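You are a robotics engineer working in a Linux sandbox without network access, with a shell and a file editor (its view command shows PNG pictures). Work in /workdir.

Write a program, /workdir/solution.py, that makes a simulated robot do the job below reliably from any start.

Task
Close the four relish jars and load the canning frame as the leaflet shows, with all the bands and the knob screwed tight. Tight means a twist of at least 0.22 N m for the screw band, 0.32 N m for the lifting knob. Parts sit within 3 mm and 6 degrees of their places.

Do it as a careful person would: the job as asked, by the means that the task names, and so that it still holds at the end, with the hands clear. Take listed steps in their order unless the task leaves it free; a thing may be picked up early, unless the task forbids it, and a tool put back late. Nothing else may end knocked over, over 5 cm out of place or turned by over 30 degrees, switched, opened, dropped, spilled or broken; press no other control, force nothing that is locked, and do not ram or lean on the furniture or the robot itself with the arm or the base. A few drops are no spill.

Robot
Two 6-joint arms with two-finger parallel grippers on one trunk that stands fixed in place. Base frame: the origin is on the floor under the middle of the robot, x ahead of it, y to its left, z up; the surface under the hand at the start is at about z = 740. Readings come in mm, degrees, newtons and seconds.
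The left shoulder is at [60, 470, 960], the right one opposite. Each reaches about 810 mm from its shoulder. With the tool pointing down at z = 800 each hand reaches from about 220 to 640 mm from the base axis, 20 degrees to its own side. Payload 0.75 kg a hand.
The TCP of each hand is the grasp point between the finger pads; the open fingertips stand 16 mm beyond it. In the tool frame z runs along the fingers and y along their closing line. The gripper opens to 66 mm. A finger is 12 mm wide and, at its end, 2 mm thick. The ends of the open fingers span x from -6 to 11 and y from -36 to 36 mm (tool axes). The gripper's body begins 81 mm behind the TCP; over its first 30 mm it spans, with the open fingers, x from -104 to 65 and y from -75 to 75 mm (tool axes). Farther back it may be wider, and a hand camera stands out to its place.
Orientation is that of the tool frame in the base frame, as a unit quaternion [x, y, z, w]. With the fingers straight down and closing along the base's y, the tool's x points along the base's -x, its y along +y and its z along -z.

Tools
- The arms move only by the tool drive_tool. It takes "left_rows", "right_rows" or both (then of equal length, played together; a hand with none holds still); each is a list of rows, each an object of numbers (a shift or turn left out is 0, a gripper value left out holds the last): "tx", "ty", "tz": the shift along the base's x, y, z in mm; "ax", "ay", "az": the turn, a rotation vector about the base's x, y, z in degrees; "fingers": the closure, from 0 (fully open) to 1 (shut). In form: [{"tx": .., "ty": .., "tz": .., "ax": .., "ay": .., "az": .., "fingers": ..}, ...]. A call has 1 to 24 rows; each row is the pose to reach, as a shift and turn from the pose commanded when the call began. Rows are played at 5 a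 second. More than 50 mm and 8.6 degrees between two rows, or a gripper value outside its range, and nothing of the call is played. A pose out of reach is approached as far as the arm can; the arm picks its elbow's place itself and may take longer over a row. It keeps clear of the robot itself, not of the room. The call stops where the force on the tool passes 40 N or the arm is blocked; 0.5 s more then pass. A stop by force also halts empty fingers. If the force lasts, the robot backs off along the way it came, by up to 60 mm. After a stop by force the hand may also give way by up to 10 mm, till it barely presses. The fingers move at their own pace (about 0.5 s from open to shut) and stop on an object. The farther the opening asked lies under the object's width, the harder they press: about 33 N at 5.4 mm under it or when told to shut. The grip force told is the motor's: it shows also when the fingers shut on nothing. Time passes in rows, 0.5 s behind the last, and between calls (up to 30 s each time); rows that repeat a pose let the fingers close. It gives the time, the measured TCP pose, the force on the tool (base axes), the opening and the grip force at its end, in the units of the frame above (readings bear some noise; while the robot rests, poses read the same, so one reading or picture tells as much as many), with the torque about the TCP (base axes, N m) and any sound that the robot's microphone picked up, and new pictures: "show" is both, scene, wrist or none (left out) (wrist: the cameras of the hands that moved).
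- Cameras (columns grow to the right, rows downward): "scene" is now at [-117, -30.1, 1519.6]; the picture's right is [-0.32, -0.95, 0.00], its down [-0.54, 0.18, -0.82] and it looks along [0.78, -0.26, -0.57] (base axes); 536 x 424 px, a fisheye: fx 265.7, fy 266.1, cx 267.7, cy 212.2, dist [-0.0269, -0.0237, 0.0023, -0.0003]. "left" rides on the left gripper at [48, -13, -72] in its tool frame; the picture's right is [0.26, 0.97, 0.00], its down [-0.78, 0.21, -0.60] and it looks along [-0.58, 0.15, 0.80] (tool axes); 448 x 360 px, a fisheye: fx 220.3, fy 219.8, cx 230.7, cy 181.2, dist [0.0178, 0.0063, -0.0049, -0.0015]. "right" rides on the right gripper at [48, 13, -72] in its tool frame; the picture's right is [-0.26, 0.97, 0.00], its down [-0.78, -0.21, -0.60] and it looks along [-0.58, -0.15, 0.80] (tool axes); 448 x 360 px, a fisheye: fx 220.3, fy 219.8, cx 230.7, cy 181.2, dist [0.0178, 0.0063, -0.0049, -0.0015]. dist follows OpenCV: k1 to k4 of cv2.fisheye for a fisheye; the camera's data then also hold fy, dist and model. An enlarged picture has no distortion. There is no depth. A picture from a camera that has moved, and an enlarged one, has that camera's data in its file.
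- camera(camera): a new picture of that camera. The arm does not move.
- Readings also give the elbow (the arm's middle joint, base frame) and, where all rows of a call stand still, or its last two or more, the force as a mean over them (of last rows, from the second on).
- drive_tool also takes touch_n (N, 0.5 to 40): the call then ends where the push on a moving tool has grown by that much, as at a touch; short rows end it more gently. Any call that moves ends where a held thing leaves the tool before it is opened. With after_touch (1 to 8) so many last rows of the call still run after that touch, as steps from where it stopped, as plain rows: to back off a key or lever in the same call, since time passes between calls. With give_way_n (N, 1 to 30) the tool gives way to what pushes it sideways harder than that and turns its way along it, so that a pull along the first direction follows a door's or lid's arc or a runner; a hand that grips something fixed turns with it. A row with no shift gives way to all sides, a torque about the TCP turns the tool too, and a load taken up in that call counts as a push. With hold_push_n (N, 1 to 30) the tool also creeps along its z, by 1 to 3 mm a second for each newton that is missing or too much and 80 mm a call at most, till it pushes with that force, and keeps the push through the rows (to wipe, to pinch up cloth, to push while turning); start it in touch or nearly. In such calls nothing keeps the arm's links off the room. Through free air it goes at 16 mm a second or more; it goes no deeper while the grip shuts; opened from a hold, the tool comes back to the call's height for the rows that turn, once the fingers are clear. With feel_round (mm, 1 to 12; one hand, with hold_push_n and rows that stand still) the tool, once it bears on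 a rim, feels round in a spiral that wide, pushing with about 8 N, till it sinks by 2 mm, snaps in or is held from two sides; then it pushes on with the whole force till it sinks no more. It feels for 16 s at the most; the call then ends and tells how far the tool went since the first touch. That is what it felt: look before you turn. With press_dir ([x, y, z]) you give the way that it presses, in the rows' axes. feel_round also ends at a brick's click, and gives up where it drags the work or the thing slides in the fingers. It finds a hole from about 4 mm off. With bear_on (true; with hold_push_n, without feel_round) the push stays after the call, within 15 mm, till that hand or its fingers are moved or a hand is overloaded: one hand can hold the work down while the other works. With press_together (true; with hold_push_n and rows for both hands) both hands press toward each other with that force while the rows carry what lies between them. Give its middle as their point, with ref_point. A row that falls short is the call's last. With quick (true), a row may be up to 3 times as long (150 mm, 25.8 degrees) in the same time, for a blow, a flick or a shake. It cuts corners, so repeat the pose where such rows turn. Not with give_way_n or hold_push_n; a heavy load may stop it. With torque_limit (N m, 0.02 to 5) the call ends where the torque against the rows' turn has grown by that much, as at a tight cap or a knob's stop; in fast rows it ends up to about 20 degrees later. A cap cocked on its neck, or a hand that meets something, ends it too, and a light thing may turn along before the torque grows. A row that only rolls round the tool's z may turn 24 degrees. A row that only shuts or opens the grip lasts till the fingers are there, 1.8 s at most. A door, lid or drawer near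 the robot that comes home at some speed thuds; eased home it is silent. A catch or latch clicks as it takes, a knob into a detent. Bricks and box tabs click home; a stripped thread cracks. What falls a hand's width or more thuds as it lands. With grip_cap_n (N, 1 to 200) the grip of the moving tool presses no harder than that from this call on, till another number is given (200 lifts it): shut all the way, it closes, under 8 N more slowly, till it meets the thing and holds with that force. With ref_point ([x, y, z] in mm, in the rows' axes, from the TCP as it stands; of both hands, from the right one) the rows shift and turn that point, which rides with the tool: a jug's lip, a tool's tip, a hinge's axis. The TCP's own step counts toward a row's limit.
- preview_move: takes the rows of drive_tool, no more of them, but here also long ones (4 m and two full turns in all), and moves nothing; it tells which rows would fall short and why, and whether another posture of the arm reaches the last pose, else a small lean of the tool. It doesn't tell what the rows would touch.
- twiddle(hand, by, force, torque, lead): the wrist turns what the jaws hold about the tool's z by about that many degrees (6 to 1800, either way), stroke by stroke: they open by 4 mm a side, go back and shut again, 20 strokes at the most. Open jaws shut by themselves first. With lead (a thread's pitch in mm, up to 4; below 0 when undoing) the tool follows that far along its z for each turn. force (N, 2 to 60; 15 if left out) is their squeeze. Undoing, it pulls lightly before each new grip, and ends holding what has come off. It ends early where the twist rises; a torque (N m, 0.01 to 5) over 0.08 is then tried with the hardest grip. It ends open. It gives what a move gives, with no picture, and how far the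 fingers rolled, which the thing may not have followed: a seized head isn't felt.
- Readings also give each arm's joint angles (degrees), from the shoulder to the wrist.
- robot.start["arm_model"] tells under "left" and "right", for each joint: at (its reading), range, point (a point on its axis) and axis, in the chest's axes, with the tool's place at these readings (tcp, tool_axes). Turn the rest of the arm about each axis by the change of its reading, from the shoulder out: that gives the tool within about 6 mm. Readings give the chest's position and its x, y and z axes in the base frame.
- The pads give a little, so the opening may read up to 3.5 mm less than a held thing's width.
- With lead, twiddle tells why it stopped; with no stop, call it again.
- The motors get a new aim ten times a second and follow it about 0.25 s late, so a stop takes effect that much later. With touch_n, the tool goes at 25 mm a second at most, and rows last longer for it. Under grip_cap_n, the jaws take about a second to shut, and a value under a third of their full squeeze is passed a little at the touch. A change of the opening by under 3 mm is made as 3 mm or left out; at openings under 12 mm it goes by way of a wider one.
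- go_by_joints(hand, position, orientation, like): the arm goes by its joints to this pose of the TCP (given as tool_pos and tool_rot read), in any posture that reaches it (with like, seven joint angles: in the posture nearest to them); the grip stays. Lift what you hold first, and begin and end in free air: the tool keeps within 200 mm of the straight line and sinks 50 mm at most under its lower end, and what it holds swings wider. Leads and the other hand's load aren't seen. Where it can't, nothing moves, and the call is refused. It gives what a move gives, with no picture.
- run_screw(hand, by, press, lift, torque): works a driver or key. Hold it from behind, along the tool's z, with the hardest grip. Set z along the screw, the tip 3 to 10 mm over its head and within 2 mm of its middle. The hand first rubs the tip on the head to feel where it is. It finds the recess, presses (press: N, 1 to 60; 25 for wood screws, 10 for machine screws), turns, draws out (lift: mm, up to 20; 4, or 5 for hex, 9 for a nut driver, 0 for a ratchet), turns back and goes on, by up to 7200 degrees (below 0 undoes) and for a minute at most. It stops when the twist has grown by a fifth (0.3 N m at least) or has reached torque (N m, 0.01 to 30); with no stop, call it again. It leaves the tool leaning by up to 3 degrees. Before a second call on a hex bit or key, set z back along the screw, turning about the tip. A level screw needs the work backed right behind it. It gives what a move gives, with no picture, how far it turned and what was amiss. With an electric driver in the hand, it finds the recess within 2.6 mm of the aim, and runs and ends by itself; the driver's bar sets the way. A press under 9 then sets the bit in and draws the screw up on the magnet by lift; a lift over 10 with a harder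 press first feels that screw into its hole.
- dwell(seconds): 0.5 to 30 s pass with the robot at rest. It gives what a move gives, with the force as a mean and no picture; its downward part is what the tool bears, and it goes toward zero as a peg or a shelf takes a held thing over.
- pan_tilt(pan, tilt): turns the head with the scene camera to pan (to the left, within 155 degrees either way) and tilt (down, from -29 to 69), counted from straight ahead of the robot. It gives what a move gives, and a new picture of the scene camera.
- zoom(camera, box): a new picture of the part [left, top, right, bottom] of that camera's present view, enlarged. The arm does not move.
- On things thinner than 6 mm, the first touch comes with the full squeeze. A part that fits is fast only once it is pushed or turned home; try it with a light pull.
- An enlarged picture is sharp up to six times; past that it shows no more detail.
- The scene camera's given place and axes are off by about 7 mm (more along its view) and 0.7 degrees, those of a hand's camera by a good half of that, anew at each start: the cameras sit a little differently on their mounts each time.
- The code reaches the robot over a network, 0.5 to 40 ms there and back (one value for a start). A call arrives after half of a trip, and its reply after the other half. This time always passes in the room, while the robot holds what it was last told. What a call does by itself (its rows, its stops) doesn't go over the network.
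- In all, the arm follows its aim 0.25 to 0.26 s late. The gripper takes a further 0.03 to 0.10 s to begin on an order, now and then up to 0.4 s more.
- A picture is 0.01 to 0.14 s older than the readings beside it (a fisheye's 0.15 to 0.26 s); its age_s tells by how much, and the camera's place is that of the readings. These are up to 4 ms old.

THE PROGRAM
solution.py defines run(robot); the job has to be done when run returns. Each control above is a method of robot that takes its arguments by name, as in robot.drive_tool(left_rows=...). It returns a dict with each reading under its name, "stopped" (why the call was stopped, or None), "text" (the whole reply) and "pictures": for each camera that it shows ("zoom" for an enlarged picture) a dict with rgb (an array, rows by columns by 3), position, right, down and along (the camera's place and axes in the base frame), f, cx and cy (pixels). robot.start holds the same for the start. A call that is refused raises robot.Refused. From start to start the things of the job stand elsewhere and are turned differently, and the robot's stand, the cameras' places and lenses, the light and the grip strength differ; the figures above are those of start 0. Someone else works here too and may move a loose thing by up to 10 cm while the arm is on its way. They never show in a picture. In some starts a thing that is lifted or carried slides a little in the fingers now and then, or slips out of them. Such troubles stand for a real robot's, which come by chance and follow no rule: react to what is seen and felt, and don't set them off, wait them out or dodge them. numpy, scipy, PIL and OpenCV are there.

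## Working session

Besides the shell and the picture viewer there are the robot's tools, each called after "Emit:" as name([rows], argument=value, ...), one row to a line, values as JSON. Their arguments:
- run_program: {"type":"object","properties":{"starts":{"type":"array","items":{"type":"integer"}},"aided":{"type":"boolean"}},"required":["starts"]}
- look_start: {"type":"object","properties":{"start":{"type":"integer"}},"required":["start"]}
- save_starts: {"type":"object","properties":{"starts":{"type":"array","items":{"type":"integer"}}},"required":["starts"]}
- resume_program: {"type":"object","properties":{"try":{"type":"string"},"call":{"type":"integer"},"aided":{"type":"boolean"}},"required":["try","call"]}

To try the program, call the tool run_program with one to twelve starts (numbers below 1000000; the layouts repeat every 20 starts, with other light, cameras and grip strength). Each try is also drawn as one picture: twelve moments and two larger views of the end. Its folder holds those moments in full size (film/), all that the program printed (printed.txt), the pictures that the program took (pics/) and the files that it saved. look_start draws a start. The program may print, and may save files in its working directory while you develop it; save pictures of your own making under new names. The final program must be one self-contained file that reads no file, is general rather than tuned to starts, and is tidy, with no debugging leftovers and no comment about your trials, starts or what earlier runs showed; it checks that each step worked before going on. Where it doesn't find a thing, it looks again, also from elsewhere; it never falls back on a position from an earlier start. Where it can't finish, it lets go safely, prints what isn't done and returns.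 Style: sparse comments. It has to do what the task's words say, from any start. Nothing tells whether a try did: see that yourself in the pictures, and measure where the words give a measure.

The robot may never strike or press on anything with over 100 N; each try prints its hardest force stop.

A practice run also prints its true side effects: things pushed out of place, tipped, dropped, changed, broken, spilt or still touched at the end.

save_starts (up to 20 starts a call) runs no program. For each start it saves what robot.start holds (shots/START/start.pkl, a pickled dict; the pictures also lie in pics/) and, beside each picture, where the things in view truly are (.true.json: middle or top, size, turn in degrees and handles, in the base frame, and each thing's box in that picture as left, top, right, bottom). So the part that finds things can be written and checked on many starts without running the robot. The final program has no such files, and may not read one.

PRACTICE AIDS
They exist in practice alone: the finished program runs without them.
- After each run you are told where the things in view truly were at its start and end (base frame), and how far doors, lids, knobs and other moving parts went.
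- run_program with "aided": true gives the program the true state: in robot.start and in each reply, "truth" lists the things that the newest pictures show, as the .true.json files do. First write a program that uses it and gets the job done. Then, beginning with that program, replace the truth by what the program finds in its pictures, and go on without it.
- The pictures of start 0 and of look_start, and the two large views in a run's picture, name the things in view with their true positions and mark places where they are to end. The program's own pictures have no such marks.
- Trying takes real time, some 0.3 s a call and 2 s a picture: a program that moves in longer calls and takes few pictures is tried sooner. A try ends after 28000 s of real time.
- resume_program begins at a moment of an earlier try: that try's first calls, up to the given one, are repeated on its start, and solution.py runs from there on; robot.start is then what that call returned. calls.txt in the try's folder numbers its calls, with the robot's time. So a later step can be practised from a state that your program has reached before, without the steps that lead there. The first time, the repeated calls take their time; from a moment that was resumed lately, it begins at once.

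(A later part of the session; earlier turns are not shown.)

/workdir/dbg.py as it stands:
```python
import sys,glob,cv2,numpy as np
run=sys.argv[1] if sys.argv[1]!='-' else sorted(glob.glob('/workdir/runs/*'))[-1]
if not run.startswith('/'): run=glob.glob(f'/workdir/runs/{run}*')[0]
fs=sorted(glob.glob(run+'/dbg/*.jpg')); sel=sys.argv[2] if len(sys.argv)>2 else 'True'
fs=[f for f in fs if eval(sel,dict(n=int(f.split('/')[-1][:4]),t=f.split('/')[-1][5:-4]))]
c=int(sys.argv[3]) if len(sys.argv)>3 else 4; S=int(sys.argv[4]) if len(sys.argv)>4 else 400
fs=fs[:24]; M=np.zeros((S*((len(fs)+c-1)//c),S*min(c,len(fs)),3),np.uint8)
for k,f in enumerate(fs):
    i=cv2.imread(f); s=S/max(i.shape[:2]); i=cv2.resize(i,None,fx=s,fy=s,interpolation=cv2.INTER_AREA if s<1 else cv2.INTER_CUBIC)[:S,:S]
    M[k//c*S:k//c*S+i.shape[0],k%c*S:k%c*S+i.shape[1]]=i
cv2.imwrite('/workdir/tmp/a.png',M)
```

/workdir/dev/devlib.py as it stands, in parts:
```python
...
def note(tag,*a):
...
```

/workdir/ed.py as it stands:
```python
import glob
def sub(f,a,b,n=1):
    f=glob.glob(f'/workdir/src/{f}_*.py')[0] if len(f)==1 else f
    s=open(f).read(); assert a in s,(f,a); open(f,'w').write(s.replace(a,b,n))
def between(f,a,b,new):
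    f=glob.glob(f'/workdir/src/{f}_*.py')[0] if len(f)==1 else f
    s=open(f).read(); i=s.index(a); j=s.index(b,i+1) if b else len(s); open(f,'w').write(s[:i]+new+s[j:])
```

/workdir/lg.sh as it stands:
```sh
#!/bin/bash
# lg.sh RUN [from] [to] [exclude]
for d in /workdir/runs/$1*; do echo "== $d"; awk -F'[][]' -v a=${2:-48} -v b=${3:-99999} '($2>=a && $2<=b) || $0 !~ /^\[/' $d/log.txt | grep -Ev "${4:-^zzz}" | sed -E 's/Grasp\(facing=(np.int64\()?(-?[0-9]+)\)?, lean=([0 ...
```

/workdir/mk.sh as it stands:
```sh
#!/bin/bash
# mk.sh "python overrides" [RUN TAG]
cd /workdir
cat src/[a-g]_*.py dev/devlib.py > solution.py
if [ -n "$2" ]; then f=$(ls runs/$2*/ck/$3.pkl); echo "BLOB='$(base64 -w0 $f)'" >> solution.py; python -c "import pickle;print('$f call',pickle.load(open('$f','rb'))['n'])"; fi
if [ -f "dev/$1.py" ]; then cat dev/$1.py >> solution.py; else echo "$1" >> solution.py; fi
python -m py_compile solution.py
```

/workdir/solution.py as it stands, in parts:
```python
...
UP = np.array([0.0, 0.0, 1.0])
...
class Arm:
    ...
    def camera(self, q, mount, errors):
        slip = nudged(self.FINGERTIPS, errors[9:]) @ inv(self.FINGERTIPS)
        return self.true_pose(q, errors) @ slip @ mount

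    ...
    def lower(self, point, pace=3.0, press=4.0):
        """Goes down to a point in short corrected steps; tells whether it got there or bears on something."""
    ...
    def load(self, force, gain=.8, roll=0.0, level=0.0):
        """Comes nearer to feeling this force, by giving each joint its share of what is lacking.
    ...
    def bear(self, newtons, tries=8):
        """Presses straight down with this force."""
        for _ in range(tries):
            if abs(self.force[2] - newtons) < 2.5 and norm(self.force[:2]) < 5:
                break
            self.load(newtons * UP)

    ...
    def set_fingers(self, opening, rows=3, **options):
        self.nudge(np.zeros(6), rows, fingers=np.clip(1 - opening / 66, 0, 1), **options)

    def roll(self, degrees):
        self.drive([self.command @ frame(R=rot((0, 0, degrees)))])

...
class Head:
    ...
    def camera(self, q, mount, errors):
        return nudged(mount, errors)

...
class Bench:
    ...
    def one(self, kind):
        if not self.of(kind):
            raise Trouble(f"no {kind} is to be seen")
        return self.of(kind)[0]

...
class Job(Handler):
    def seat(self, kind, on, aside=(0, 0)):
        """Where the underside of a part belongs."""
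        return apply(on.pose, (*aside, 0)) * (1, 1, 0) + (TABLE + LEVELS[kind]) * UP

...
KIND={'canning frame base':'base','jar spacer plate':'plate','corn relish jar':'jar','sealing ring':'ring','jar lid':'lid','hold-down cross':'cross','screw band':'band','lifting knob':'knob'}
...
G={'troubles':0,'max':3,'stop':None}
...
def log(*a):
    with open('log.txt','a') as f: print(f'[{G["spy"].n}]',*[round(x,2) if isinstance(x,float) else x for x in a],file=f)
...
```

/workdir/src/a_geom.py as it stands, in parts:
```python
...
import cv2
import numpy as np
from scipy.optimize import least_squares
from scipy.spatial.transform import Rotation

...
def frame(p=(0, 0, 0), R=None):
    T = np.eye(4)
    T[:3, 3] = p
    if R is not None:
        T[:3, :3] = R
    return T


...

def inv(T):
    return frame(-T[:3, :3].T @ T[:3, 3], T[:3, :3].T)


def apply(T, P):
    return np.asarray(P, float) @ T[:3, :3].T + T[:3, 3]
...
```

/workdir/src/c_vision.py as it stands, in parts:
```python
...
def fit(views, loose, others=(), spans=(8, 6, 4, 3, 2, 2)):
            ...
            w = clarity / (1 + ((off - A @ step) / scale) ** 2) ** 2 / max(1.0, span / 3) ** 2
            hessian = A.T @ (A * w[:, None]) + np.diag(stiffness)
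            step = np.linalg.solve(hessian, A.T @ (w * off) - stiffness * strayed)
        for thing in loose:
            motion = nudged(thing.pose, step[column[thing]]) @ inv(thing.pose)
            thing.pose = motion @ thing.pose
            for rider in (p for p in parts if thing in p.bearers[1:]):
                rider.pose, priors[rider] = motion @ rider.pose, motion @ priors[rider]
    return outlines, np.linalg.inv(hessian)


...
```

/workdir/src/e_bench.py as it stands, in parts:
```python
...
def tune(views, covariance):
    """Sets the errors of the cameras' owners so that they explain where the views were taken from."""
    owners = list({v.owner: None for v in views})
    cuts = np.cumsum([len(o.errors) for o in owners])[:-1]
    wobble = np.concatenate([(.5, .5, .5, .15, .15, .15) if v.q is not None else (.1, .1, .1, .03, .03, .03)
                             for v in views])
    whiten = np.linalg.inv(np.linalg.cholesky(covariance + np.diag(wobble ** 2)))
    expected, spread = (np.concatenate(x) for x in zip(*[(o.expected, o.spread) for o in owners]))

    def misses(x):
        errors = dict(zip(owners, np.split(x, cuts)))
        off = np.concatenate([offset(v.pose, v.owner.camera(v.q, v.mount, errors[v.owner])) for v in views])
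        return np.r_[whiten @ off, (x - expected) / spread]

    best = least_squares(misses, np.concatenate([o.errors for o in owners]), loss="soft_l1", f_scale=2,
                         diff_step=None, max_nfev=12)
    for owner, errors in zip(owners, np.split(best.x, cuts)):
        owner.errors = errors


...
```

```bash
cd /workdir && python - <<'E'
from ed import *
sub('a','''def inv(T):
    return frame(-T[:3, :3].T @ T[:3, 3], T[:3, :3].T)


''','')
sub('a','import numpy as np\n','import numpy as np\nfrom numpy.linalg import inv\n')
sub('c','np.linalg.inv(hessian)','inv(hessian)')
sub('e','np.linalg.inv(np.linalg.cholesky','inv(np.linalg.cholesky')
E
python dbg.py 056 "n>=1550" 3 500; ./mk.sh "G['stop']='knob'; G['max']=2" 054_start2 band4
```

```text
runs/054_start2/ck/band4.pkl call 1500
```

View /workdir/tmp/a.png

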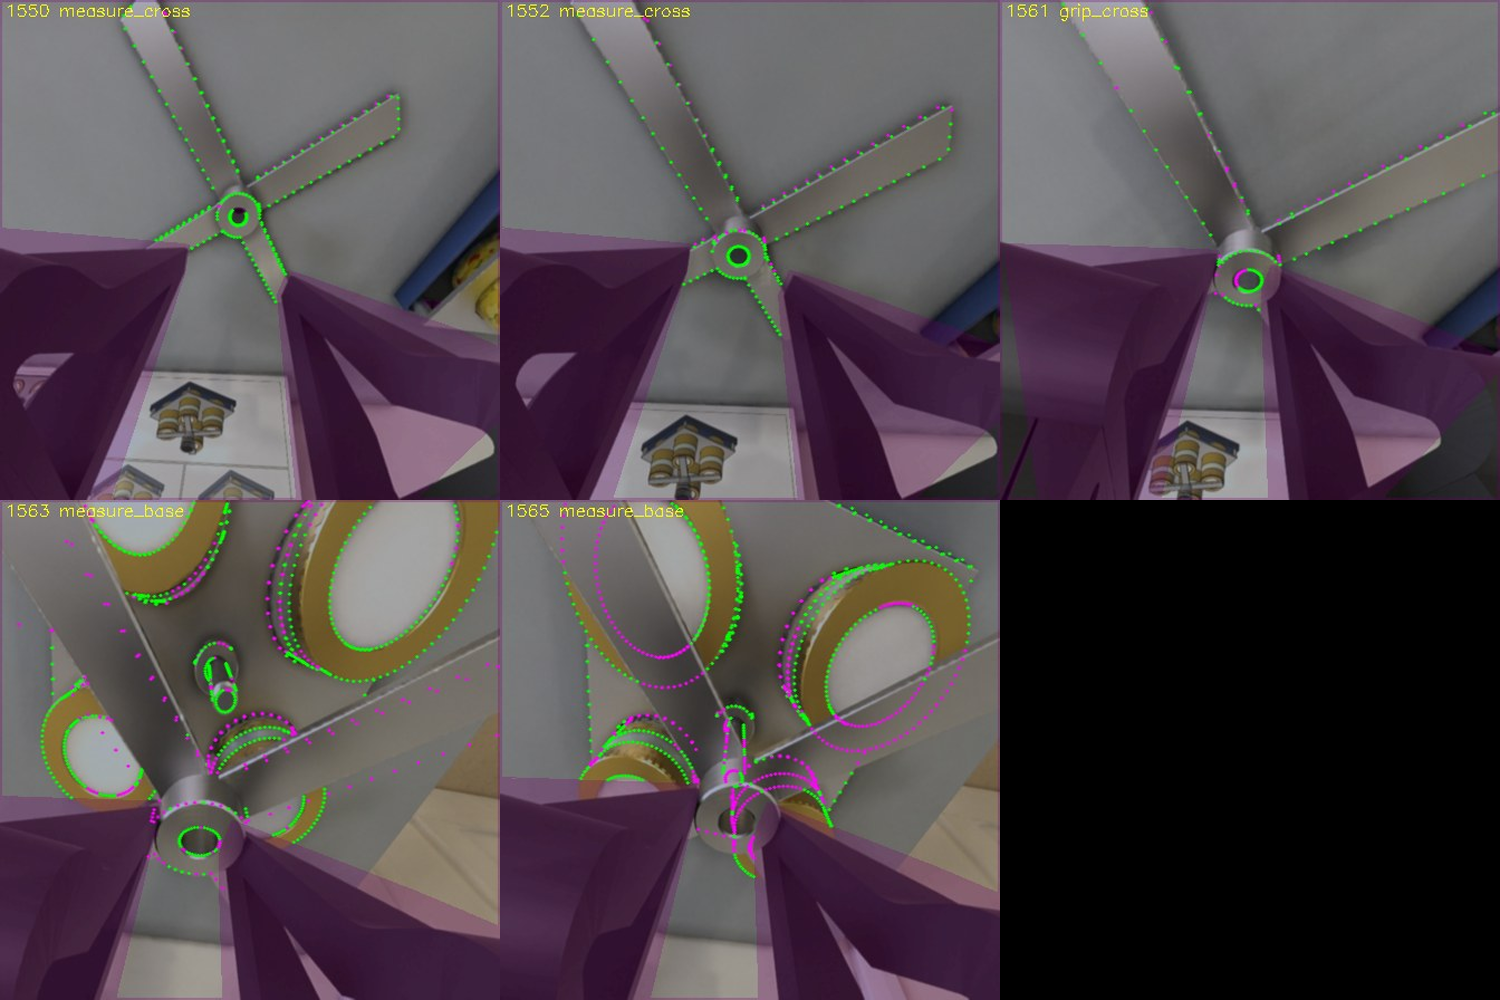

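Emit:
resume_program(try="054_start2", call=1500, aided=true)

```text
start 2: the program ran to its end; ended at 1978 s after 160 calls; force stops 0; side effects: rack knob is still touched; picture: runs/057_start2/film.png
truly, at the start (base frame, mm): canning frame base middle [556.0, -20.0, 799.0], turned -95.0 degrees; jar spacer plate middle [578.0, 177.0, 765.0], turned -83.0 degrees; corn relish jar middle [726.0, 340.0, 778.0], turned 140.0 degrees; sealing ring middle [430.0, 224.0, 742.0], turned -100.0 degrees; jar lid middle [406.0, -493.0, 746.0], turned -99.0 degrees; corn relish jar middle [494.0, 443.0, 778.0], turned 149.0 degrees; sealing ring middle [425.0, 87.0, 750.0], turned -90.0 degrees; jar lid middle [526.0, -505.0, 746.0], turned 17.0 degrees; corn relish jar middle [603.0, 322.0, 778.0], turned -8.0 degrees; sealing ring middle [425.0, 9.0, 750.0], turned -90.0 degrees; jar lid middle [439.0, -377.0, 746.0], turned 67.0 degrees; corn relish jar middle [417.0, 334.0, 778.0], turned -170.0 degrees; sealing ring middle [423.0, -65.0, 750.0], turned -84.0 degrees; jar lid middle [490.0, -254.0, 746.0], turned 4.0 degrees; hold-down cross middle [630.0, -230.0, 749.0], turned -90.0 degrees; screw band middle [403.0, -171.0, 749.0], turned -19.0 degrees
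truly, at the end (base frame, mm): canning frame base middle [517.0, 337.0, 799.0], turned -97.0 degrees; jar spacer plate middle [517.0, 336.0, 771.0], turned 173.0 degrees; corn relish jar middle [553.0, 290.0, 784.0], turned -70.0 degrees; jar lid middle [563.0, 371.0, 822.0], turned 83.0 degrees; corn relish jar middle [563.0, 371.0, 784.0], turned -60.0 degrees; jar lid middle [553.0, 290.0, 822.0], turned -121.0 degrees; corn relish jar middle [472.0, 301.0, 784.0], turned 173.0 degrees; jar lid middle [472.0, 302.0, 822.0], turned -114.0 degrees; corn relish jar middle [482.0, 382.0, 784.0], turned -10.0 degrees; jar lid middle [482.0, 382.0, 822.0], turned -142.0 degrees; hold-down cross middle [517.0, 336.0, 839.0], turned -8.0 degrees; screw band middle [482.0, 382.0, 821.0], turned 97.0 degrees; screw band middle [472.0, 301.0, 821.0], turned 34.0 degrees; screw band middle [563.0, 371.0, 821.0], turned 24.0 degrees; screw band middle [553.0, 290.0, 821.0], turned -53.0 degrees; lifting knob middle [517.0, 335.0, 872.0], turned -164.0 degrees
last knob real 248
```

```bash
cd /workdir && ./lg.sh 057 1560 | head -70; python dbg.py 057 "n>=1563" 4 400
```

```text
== /workdir/runs/057_start2
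[1564] at grasp cross G(-15,10,0,0) [-1.4 0.5 -1.6] [-4.2 2.5 0.2]
[1567] grip cross 0.68 [-2.9 2.9 -4. 1.6] err [4.5 8.9 -2.6] tilt 2/0 yaw 0.7 [7.5 2.1 23.9]
[1569] m base 0.73 [0.4 -0.5 0.5 -0.7] err [-0.2 8.1 0.5] yaw -0.7 | held 0.58 [0. -0.4 0.1] err [3.2 9.3 -2.4] tilt 1/3 yaw 0.1
[1571] m base 0.79 [1. -0.5 1. 0.3] err [0.6 7.6 1. ] yaw -0.4 | held 0.63 [-2. -0.4 2.6] err [1.2 8. 0.5] tilt 1/2 yaw 0.3
[1578] peck cross [0. 0.] [0.7 0.2 18.8] [4.7 0.1 1.6]
[1583] home cross [0.9 0.5 -0.4] [4.2 2. 8.5]
[1587] m cross 0.64 [0.1 0.8 0.4 0. ] err [1.3 8.1 0.9] tilt 1/0 yaw 0.4
[1587] sits cross [1.5 -0.3 -0.9] [0.7 -1. ]
[1587] cross yaw -0.47
[1587] CHECKPOINT cross1 clock 1880.3 real 153
[1587] JUDGE jars/base 1.3 1.7 0.8 1.0 | jars/plate 0.4 0.8 1.0 0.8 | plate 1.0 z771.0 t0 y0 | cross 1.0 z839.0 t0 y-1 | lid 0.0/z822.0/t0 0.0/z822.0/t0 1.0/z822.0/t0 0.0/z822.0/t0 | band 0.
[1587] fetch knob [508.6 -185.2 740. ] right False G(30,15,0,0)
[1592] m knob 0.79 [-0.7 -0. 2.1 0.1] err [1. 2.6 2.1]
[1594] m knob 0.71 [-0.2 0.5 2.1 0.3] err [0.8 3.1 2.1]
[1600] at grasp knob G(30,15,0,0) [-0.6 -0.6 -0.9] [-1. -0.2 1.3]
[1603] grip knob 0.82 [-0.6 -0.2 1.6 -0. ] err [1.1 3.3 2.4] tilt 1/0 [6.2 0.2 24.2]
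[1607] set down knob [2.5 0.4 1.5] [-4.5 -5.9 5.5]
[1612] fetch knob [491.3 -18.3 740. ] left False G(-45,20,0,0)
[1617] m knob 0.77 [0.5 -0.3 0.2 -0. ] err [2.1 9.3 0.2]
[1619] m knob 0.67 [0.2 0.4 1.3 0.2] err [2.3 9.6 1.3]
[1625] at grasp knob G(-45,20,0,0) [-0.3 -0.1 -2.3] [-2.8 4.1 0.4]
[1628] grip knob 0.85 [0.1 0.4 1. 0. ] err [1.7 9.3 0.5] tilt 2/0 [7.4 0.4 23. ]
[1633] set down knob [1.9 -0.8 1.3] [-2.1 2.2 7.2]
[1637] fetch knob [494.7 125.1 740. ] left True G(-45,0,0,0)
[1639] m knob 0.60 [0.6 -0.3 0.6 0.2] err [1.1 8.8 0.6]
[1641] m knob 0.61 [0.2 -0. 1.6 -0. ] err [1.2 8.8 1.6]
[1646] at grasp knob G(-45,0,0,0) [-0.3 0.6 -1.1] [-3.9 2.9 0.8]
[1649] grip knob 0.66 [0.3 -0.6 1.1 0.1] err [1.5 7.7 0.9] tilt 3/0 [-1.2 -0.2 24.8]
[1652] m base 0.67 [-0.3 -0.4 0.9 0.1] err [-0.6 7.2 0.9] yaw -0.0 | held 0.86 [-0.2 0.6 0.1] err [-0. 7.6 2.5] tilt 3/1
[1654] m base 0.74 [0.4 -0.4 0.7 -0.2] err [-0.6 7. 0.7] yaw -0.2 | held 0.81 [-0.2 0.1 -0.2] err [-0.2 7.6 1.7] tilt 4/1
[1660] CHECKPOINT knob clock 1978.1 real 248
[1660] JUDGE jars/base 1.3 1.7 0.8 1.0 | jars/plate 0.4 0.8 1.0 0.8 | plate 1.0 z771.0 t0 y0 | cross 1.0 z839.0 t0 y-1 | knob 2.0 z872.0 t1 y23 | lid 0.0/z822.0/t0 0.0/z822.0/t0 1.0/z822.0/t
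[1660] CHECKPOINT end clock 1978.1 real 248
[1660] JUDGE jars/base 1.3 1.7 0.8 1.0 | jars/plate 0.4 0.8 1.0 0.8 | plate 1.0 z771.0 t0 y0 | cross 1.0 z839.0 t0 y-1 | knob 2.0 z872.0 t1 y23 | lid 0.0/z822.0/t0 0.0/z822.0/t0 1.0/z822.0/t
```

View /workdir/tmp/a.png

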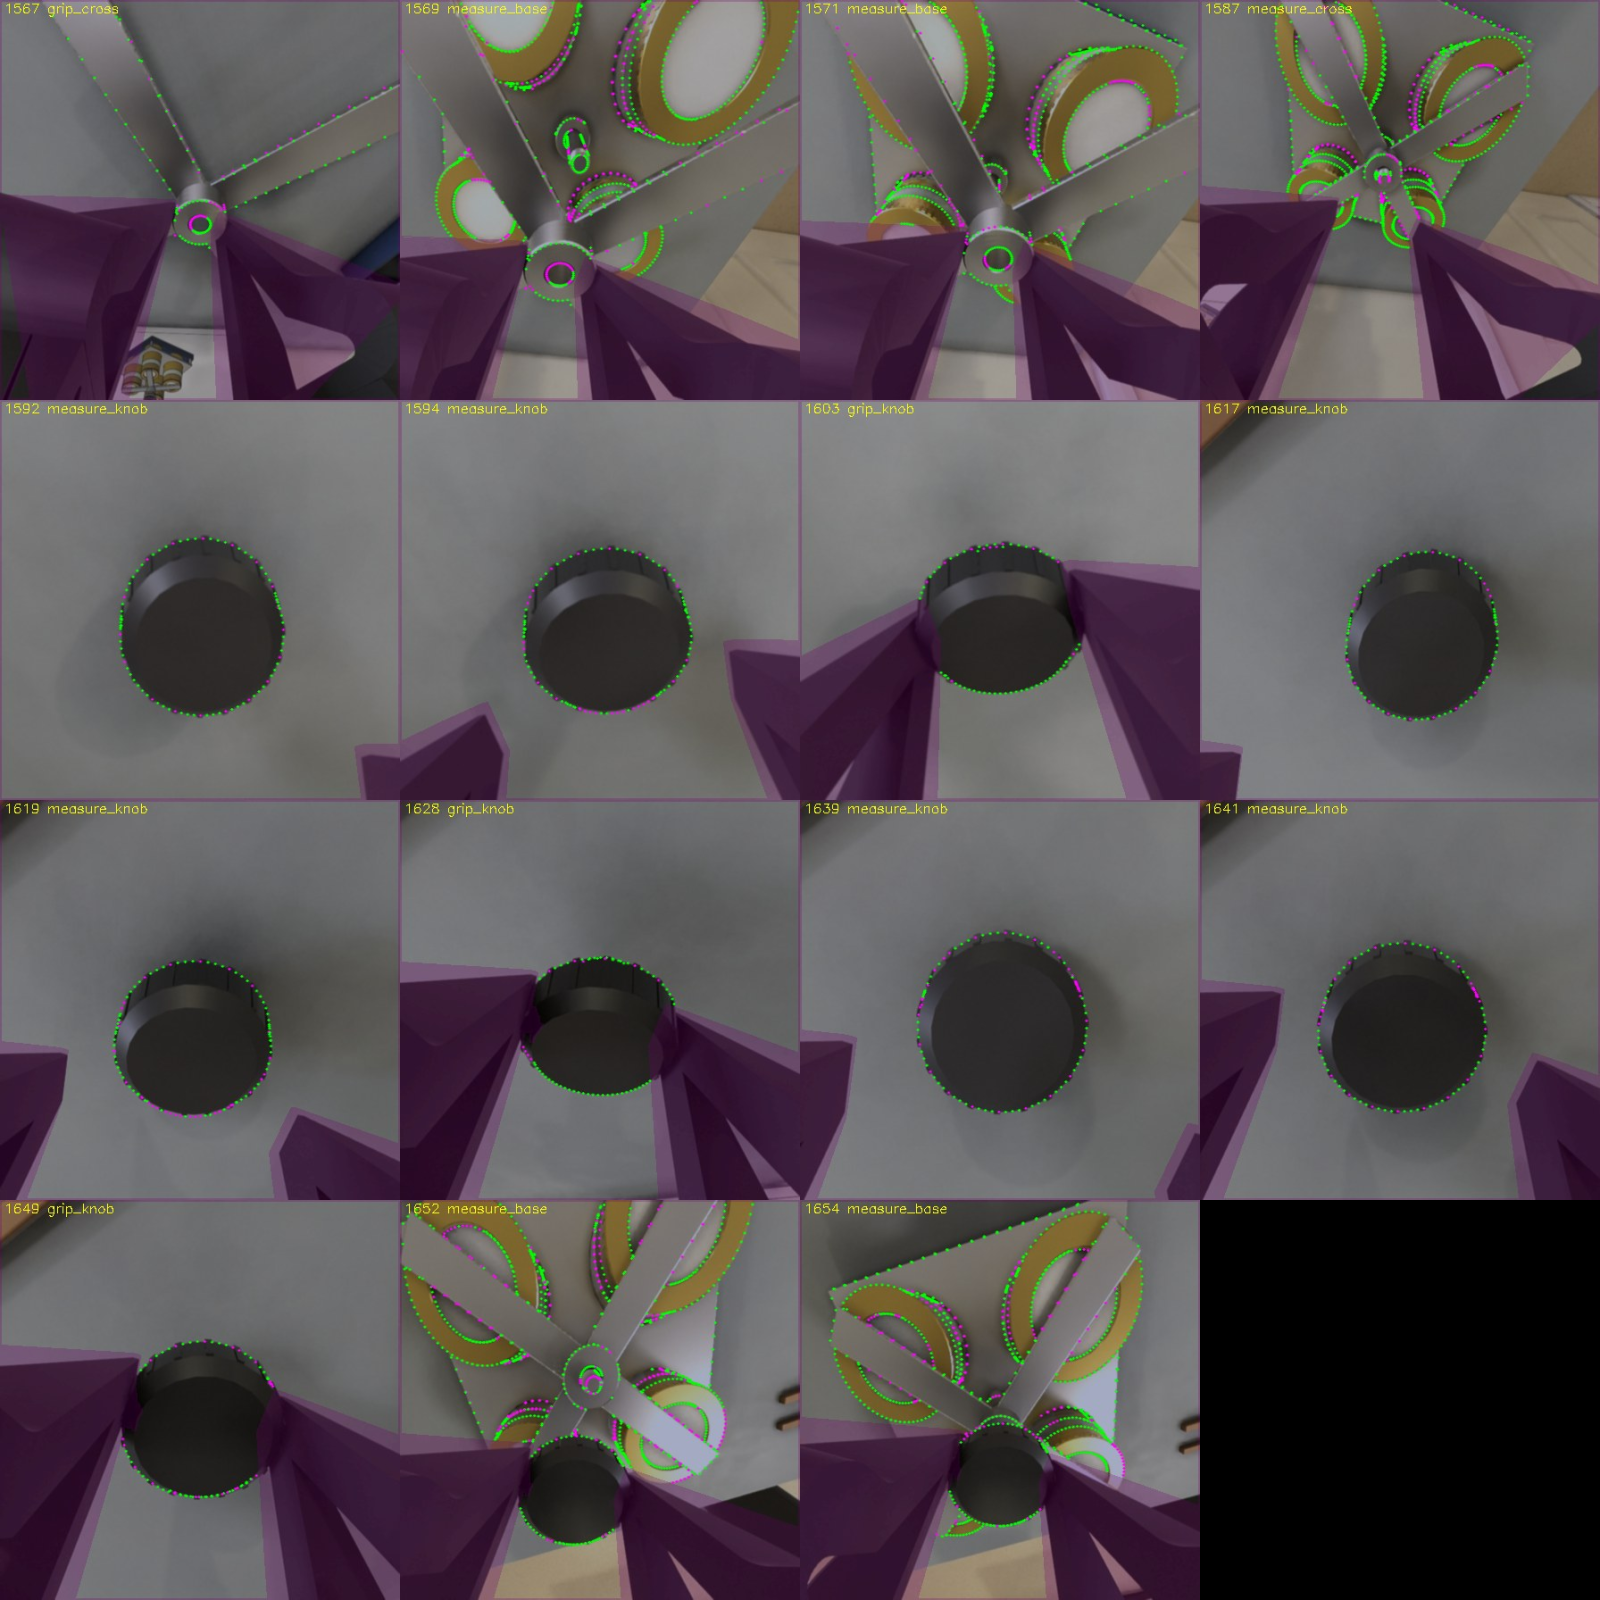

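```bash
cd /workdir && cat > dev/x1.py <<'E'
def tk(job,tag):
    job.robot.camera(camera='left'); T={KIND.get(t['name']):t for t in G['spy'].truth}
    a=job.left
    log(tag,'at',a.at-job.one('base').at,'F',a.force,'tw',round(a.twist,3),'q6',round(a.q[5]),'gap',a.gap,'|',*[f"{k} {np.array(T[k]['centre'])} y{T[k]['yaw']} t{T[k]['tilt']}" for k in('knob','cross','base') if k in T])
def go(job):
    arm,base=job.left,job.one('base'); knob=arm.held
    log([t for t in G['spy'].start.get('truth',[]) if 'knob' in t['name']])
    point=job.seat('knob',base)
    tk(job,'start')
    ok=arm.lower(point,2,2.5); tk(job,f'down {ok}')
    arm.bear(6); tk(job,'bear')
    for s in range(5):
        for k in range(4):
            arm.load(6*UP,.6,80); tk(job,f'turn{s}.{k}')
            if arm.twist>.3: return
        arm.bear(0); arm.set_fingers(46); 
        if s==0: arm.held=None
        arm.roll(-320); arm.set_fingers(0,4); tk(job,'regrip'); arm.bear(6)
E
./mk.sh x1 057_start2 knob
```

```text
runs/057_start2/ck/knob.pkl call 1660
```

Emit:
resume_program(try="057_start2", call=1660, aided=true)

```text
start 2: the program ran to its end; ended at 1994 s after 17 calls; force stops 0; side effects: none; picture: runs/058_start2/film.png
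truly, at the start (base frame, mm): canning frame base middle [556.0, -20.0, 799.0], turned -95.0 degrees; jar spacer plate middle [578.0, 177.0, 765.0], turned -83.0 degrees; corn relish jar middle [726.0, 340.0, 778.0], turned 140.0 degrees; sealing ring middle [430.0, 224.0, 742.0], turned -100.0 degrees; jar lid middle [406.0, -493.0, 746.0], turned -99.0 degrees; corn relish jar middle [494.0, 443.0, 778.0], turned 149.0 degrees; sealing ring middle [425.0, 87.0, 750.0], turned -90.0 degrees; jar lid middle [526.0, -505.0, 746.0], turned 17.0 degrees; corn relish jar middle [603.0, 322.0, 778.0], turned -8.0 degrees; sealing ring middle [425.0, 9.0, 750.0], turned -90.0 degrees; jar lid middle [439.0, -377.0, 746.0], turned 67.0 degrees; corn relish jar middle [417.0, 334.0, 778.0], turned -170.0 degrees; sealing ring middle [423.0, -65.0, 750.0], turned -84.0 degrees; jar lid middle [490.0, -254.0, 746.0], turned 4.0 degrees; hold-down cross middle [630.0, -230.0, 749.0], turned -90.0 degrees; screw band middle [403.0, -171.0, 749.0], turned -19.0 degrees
truly, at the end (base frame, mm): canning frame base middle [517.0, 337.0, 799.0], turned -97.0 degrees; jar spacer plate middle [517.0, 336.0, 771.0], turned 173.0 degrees; corn relish jar middle [553.0, 290.0, 784.0], turned -70.0 degrees; jar lid middle [562.0, 371.0, 822.0], turned 83.0 degrees; jar lid middle [552.0, 291.0, 822.0], turned -121.0 degrees; corn relish jar middle [472.0, 301.0, 784.0], turned 173.0 degrees; jar lid middle [472.0, 302.0, 822.0], turned -114.0 degrees; corn relish jar middle [482.0, 382.0, 784.0], turned -10.0 degrees; hold-down cross middle [517.0, 336.0, 839.0], turned -7.0 degrees; screw band middle [482.0, 382.0, 821.0], turned 97.0 degrees; screw band middle [472.0, 301.0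, 821.0], turned 34.0 degrees; screw band middle [563.0, 371.0, 821.0], turned 24.0 degrees; screw band middle [553.0, 290.0, 821.0], turned -53.0 degrees; lifting knob middle [517.0, 337.0, 865.0], turned -123.0 degrees; napkin middle [357.0, -728.0, 758.0], its own corners [[399.0, -706.0, 741.0], [453.0, -766.0, 741.0], [373.0, -817.0, 741.0], [246.0, -640.0, 741.0]], 29% lying open; canning leaflet middle [754.0, -30.0, 891.0], turned -90.0 degrees
^^^^^^^^^^^^^^^^^^^^^^^^^^^^^^^^^^^^^^^^^^^
  File "solution.py", line 1978, in drive
    try: return _drive(s,*a,**k)
                ~~~~~~^^^^^^^^^^
  File "solution.py", line 719, in drive
    raise Trouble(reply["stopped"] or "a pose is out of reach")
<run_path>.Trouble: a pose is out of reach

last None real 77
```

```bash
cd /workdir && ./lg.sh 058 1660 | head -70
```

```text
== /workdir/runs/058_start2
[1660] [{'name': 'lifting knob', 'centre': [517.0, 335.0, 872.0], 'size': [36.0, 36.0, 24.0], 'yaw': -164.0, 'tilt': 1, 'foot_top_z': [859.0, 884.0]}]
[1661] start at [0.2 -0. 121.2] F [2.5 -1.3 1. ] tw -0.03 q6 163 gap 34.2 | knob [517. 335. 872.] y-164.0 t1 cross [517. 336. 839.] y-8.0 t0 base [517. 337. 799.] y-97.0 t0
[1664] down False at [1.2 -0.1 118.7] F [-2.3 1. 9.2] tw 0.04 q6 162 gap 34.2 | knob [518. 335. 869.] y-164.0 t1 cross [517. 336. 839.] y-8.0 t0 base [517. 337. 799.] y-97.0 t0
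[1666] bear at [1.1 0.1 118.6] F [-0.8 0.2 3.8] tw 0.0 q6 162 gap 34.2 | knob [518. 335. 869.] y-164.0 t1 cross [517. 336. 839.] y-8.0 t0 base [517. 337. 799.] y-97.0 t0
[1668] turn0.0 at [2. 1.4 115.2] F [-1.6 0.3 4.7] tw 0.03 q6 83 gap 34.2 | knob [517. 337. 866.] y117.0 t0 cross [517. 336. 839.] y-7.0 t0 base [517. 337. 799.] y-97.0 t0
[1670] turn0.1 at [2.2 -0.5 115. ] F [-0.4 1.7 3.4] tw 0.01 q6 3 gap 34.2 | knob [517. 337. 865.] y37.0 t0 cross [517. 336. 839.] y-7.0 t0 base [517. 337. 799.] y-97.0 t0
[1672] turn0.2 at [0. -0.9 114.9] F [7.1 -3.1 6.9] tw 0.05 q6 -77 gap 34.2 | knob [517. 337. 865.] y-43.0 t0 cross [517. 336. 839.] y-7.0 t0 base [517. 337. 799.] y-97.0 t0
[1674] turn0.3 at [-0.3 0.7 114.4] F [-4.1 0.4 5.9] tw 0.05 q6 -157 gap 34.2 | knob [517. 337. 865.] y-123.0 t0 cross [517. 336. 839.] y-7.0 t0 base [517. 337. 799.] y-97.0 t0
[1677] TEXT clock: 1993.6
left_tool_pos: [516.7, 334.3, 878.7]
left_tool_rot: [0.993, -0.114, -0.002, -0.017]
left_wrist_force: [2.2, -1.7, -0.2]
left_moment: [0.0, 0.11, 0.04]
left_finger_gap: 46.2
left_finger_f
[1677] Traceback (most recent call last):
 File "solution.py", line 1995, in run
 go(job)
 ~~^^^^^
 File "solution.py", line 2035, in go
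 arm.roll(-320); arm.set_fingers(0,4); tk(job,'regrip'); arm.bear(6)
 ~~~~~~~~^^^^^^
 File "solution.py", line 844, in roll
 self.drive([self.command @ frame(R=rot((0, 0, degrees)))])
 ~~~~~~~~~~^^^^^^^^^^^^^^^^^^^^^^^^^^^^^^^^^^^^^^^^^^^^^^^^
 File "solution.py", line 1978, in drive
 try: return _drive(s,*a,**k)
 ~~~~~~^^^^^^^^^^
 File "solution.py", line 719, in drive
 raise Trouble(reply["stopped"] or "a pose is out of reach")
<run_path>.Trouble: a pose is out of reach

[1677] CHECKPOINT end clock 1993.6 real 77
[1677] JUDGE jars/base 1.3 1.7 0.8 1.0 | jars/plate 0.4 0.8 1.0 0.8 | plate 1.0 z771.0 t0 y0 | cross 1.0 z839.0 t0 y0 | knob 0.0 z865.0 t0 y-26 | lid 1.4/z822.0/t0 1.0/z822.0/t0 1.0/z822.0/t
```

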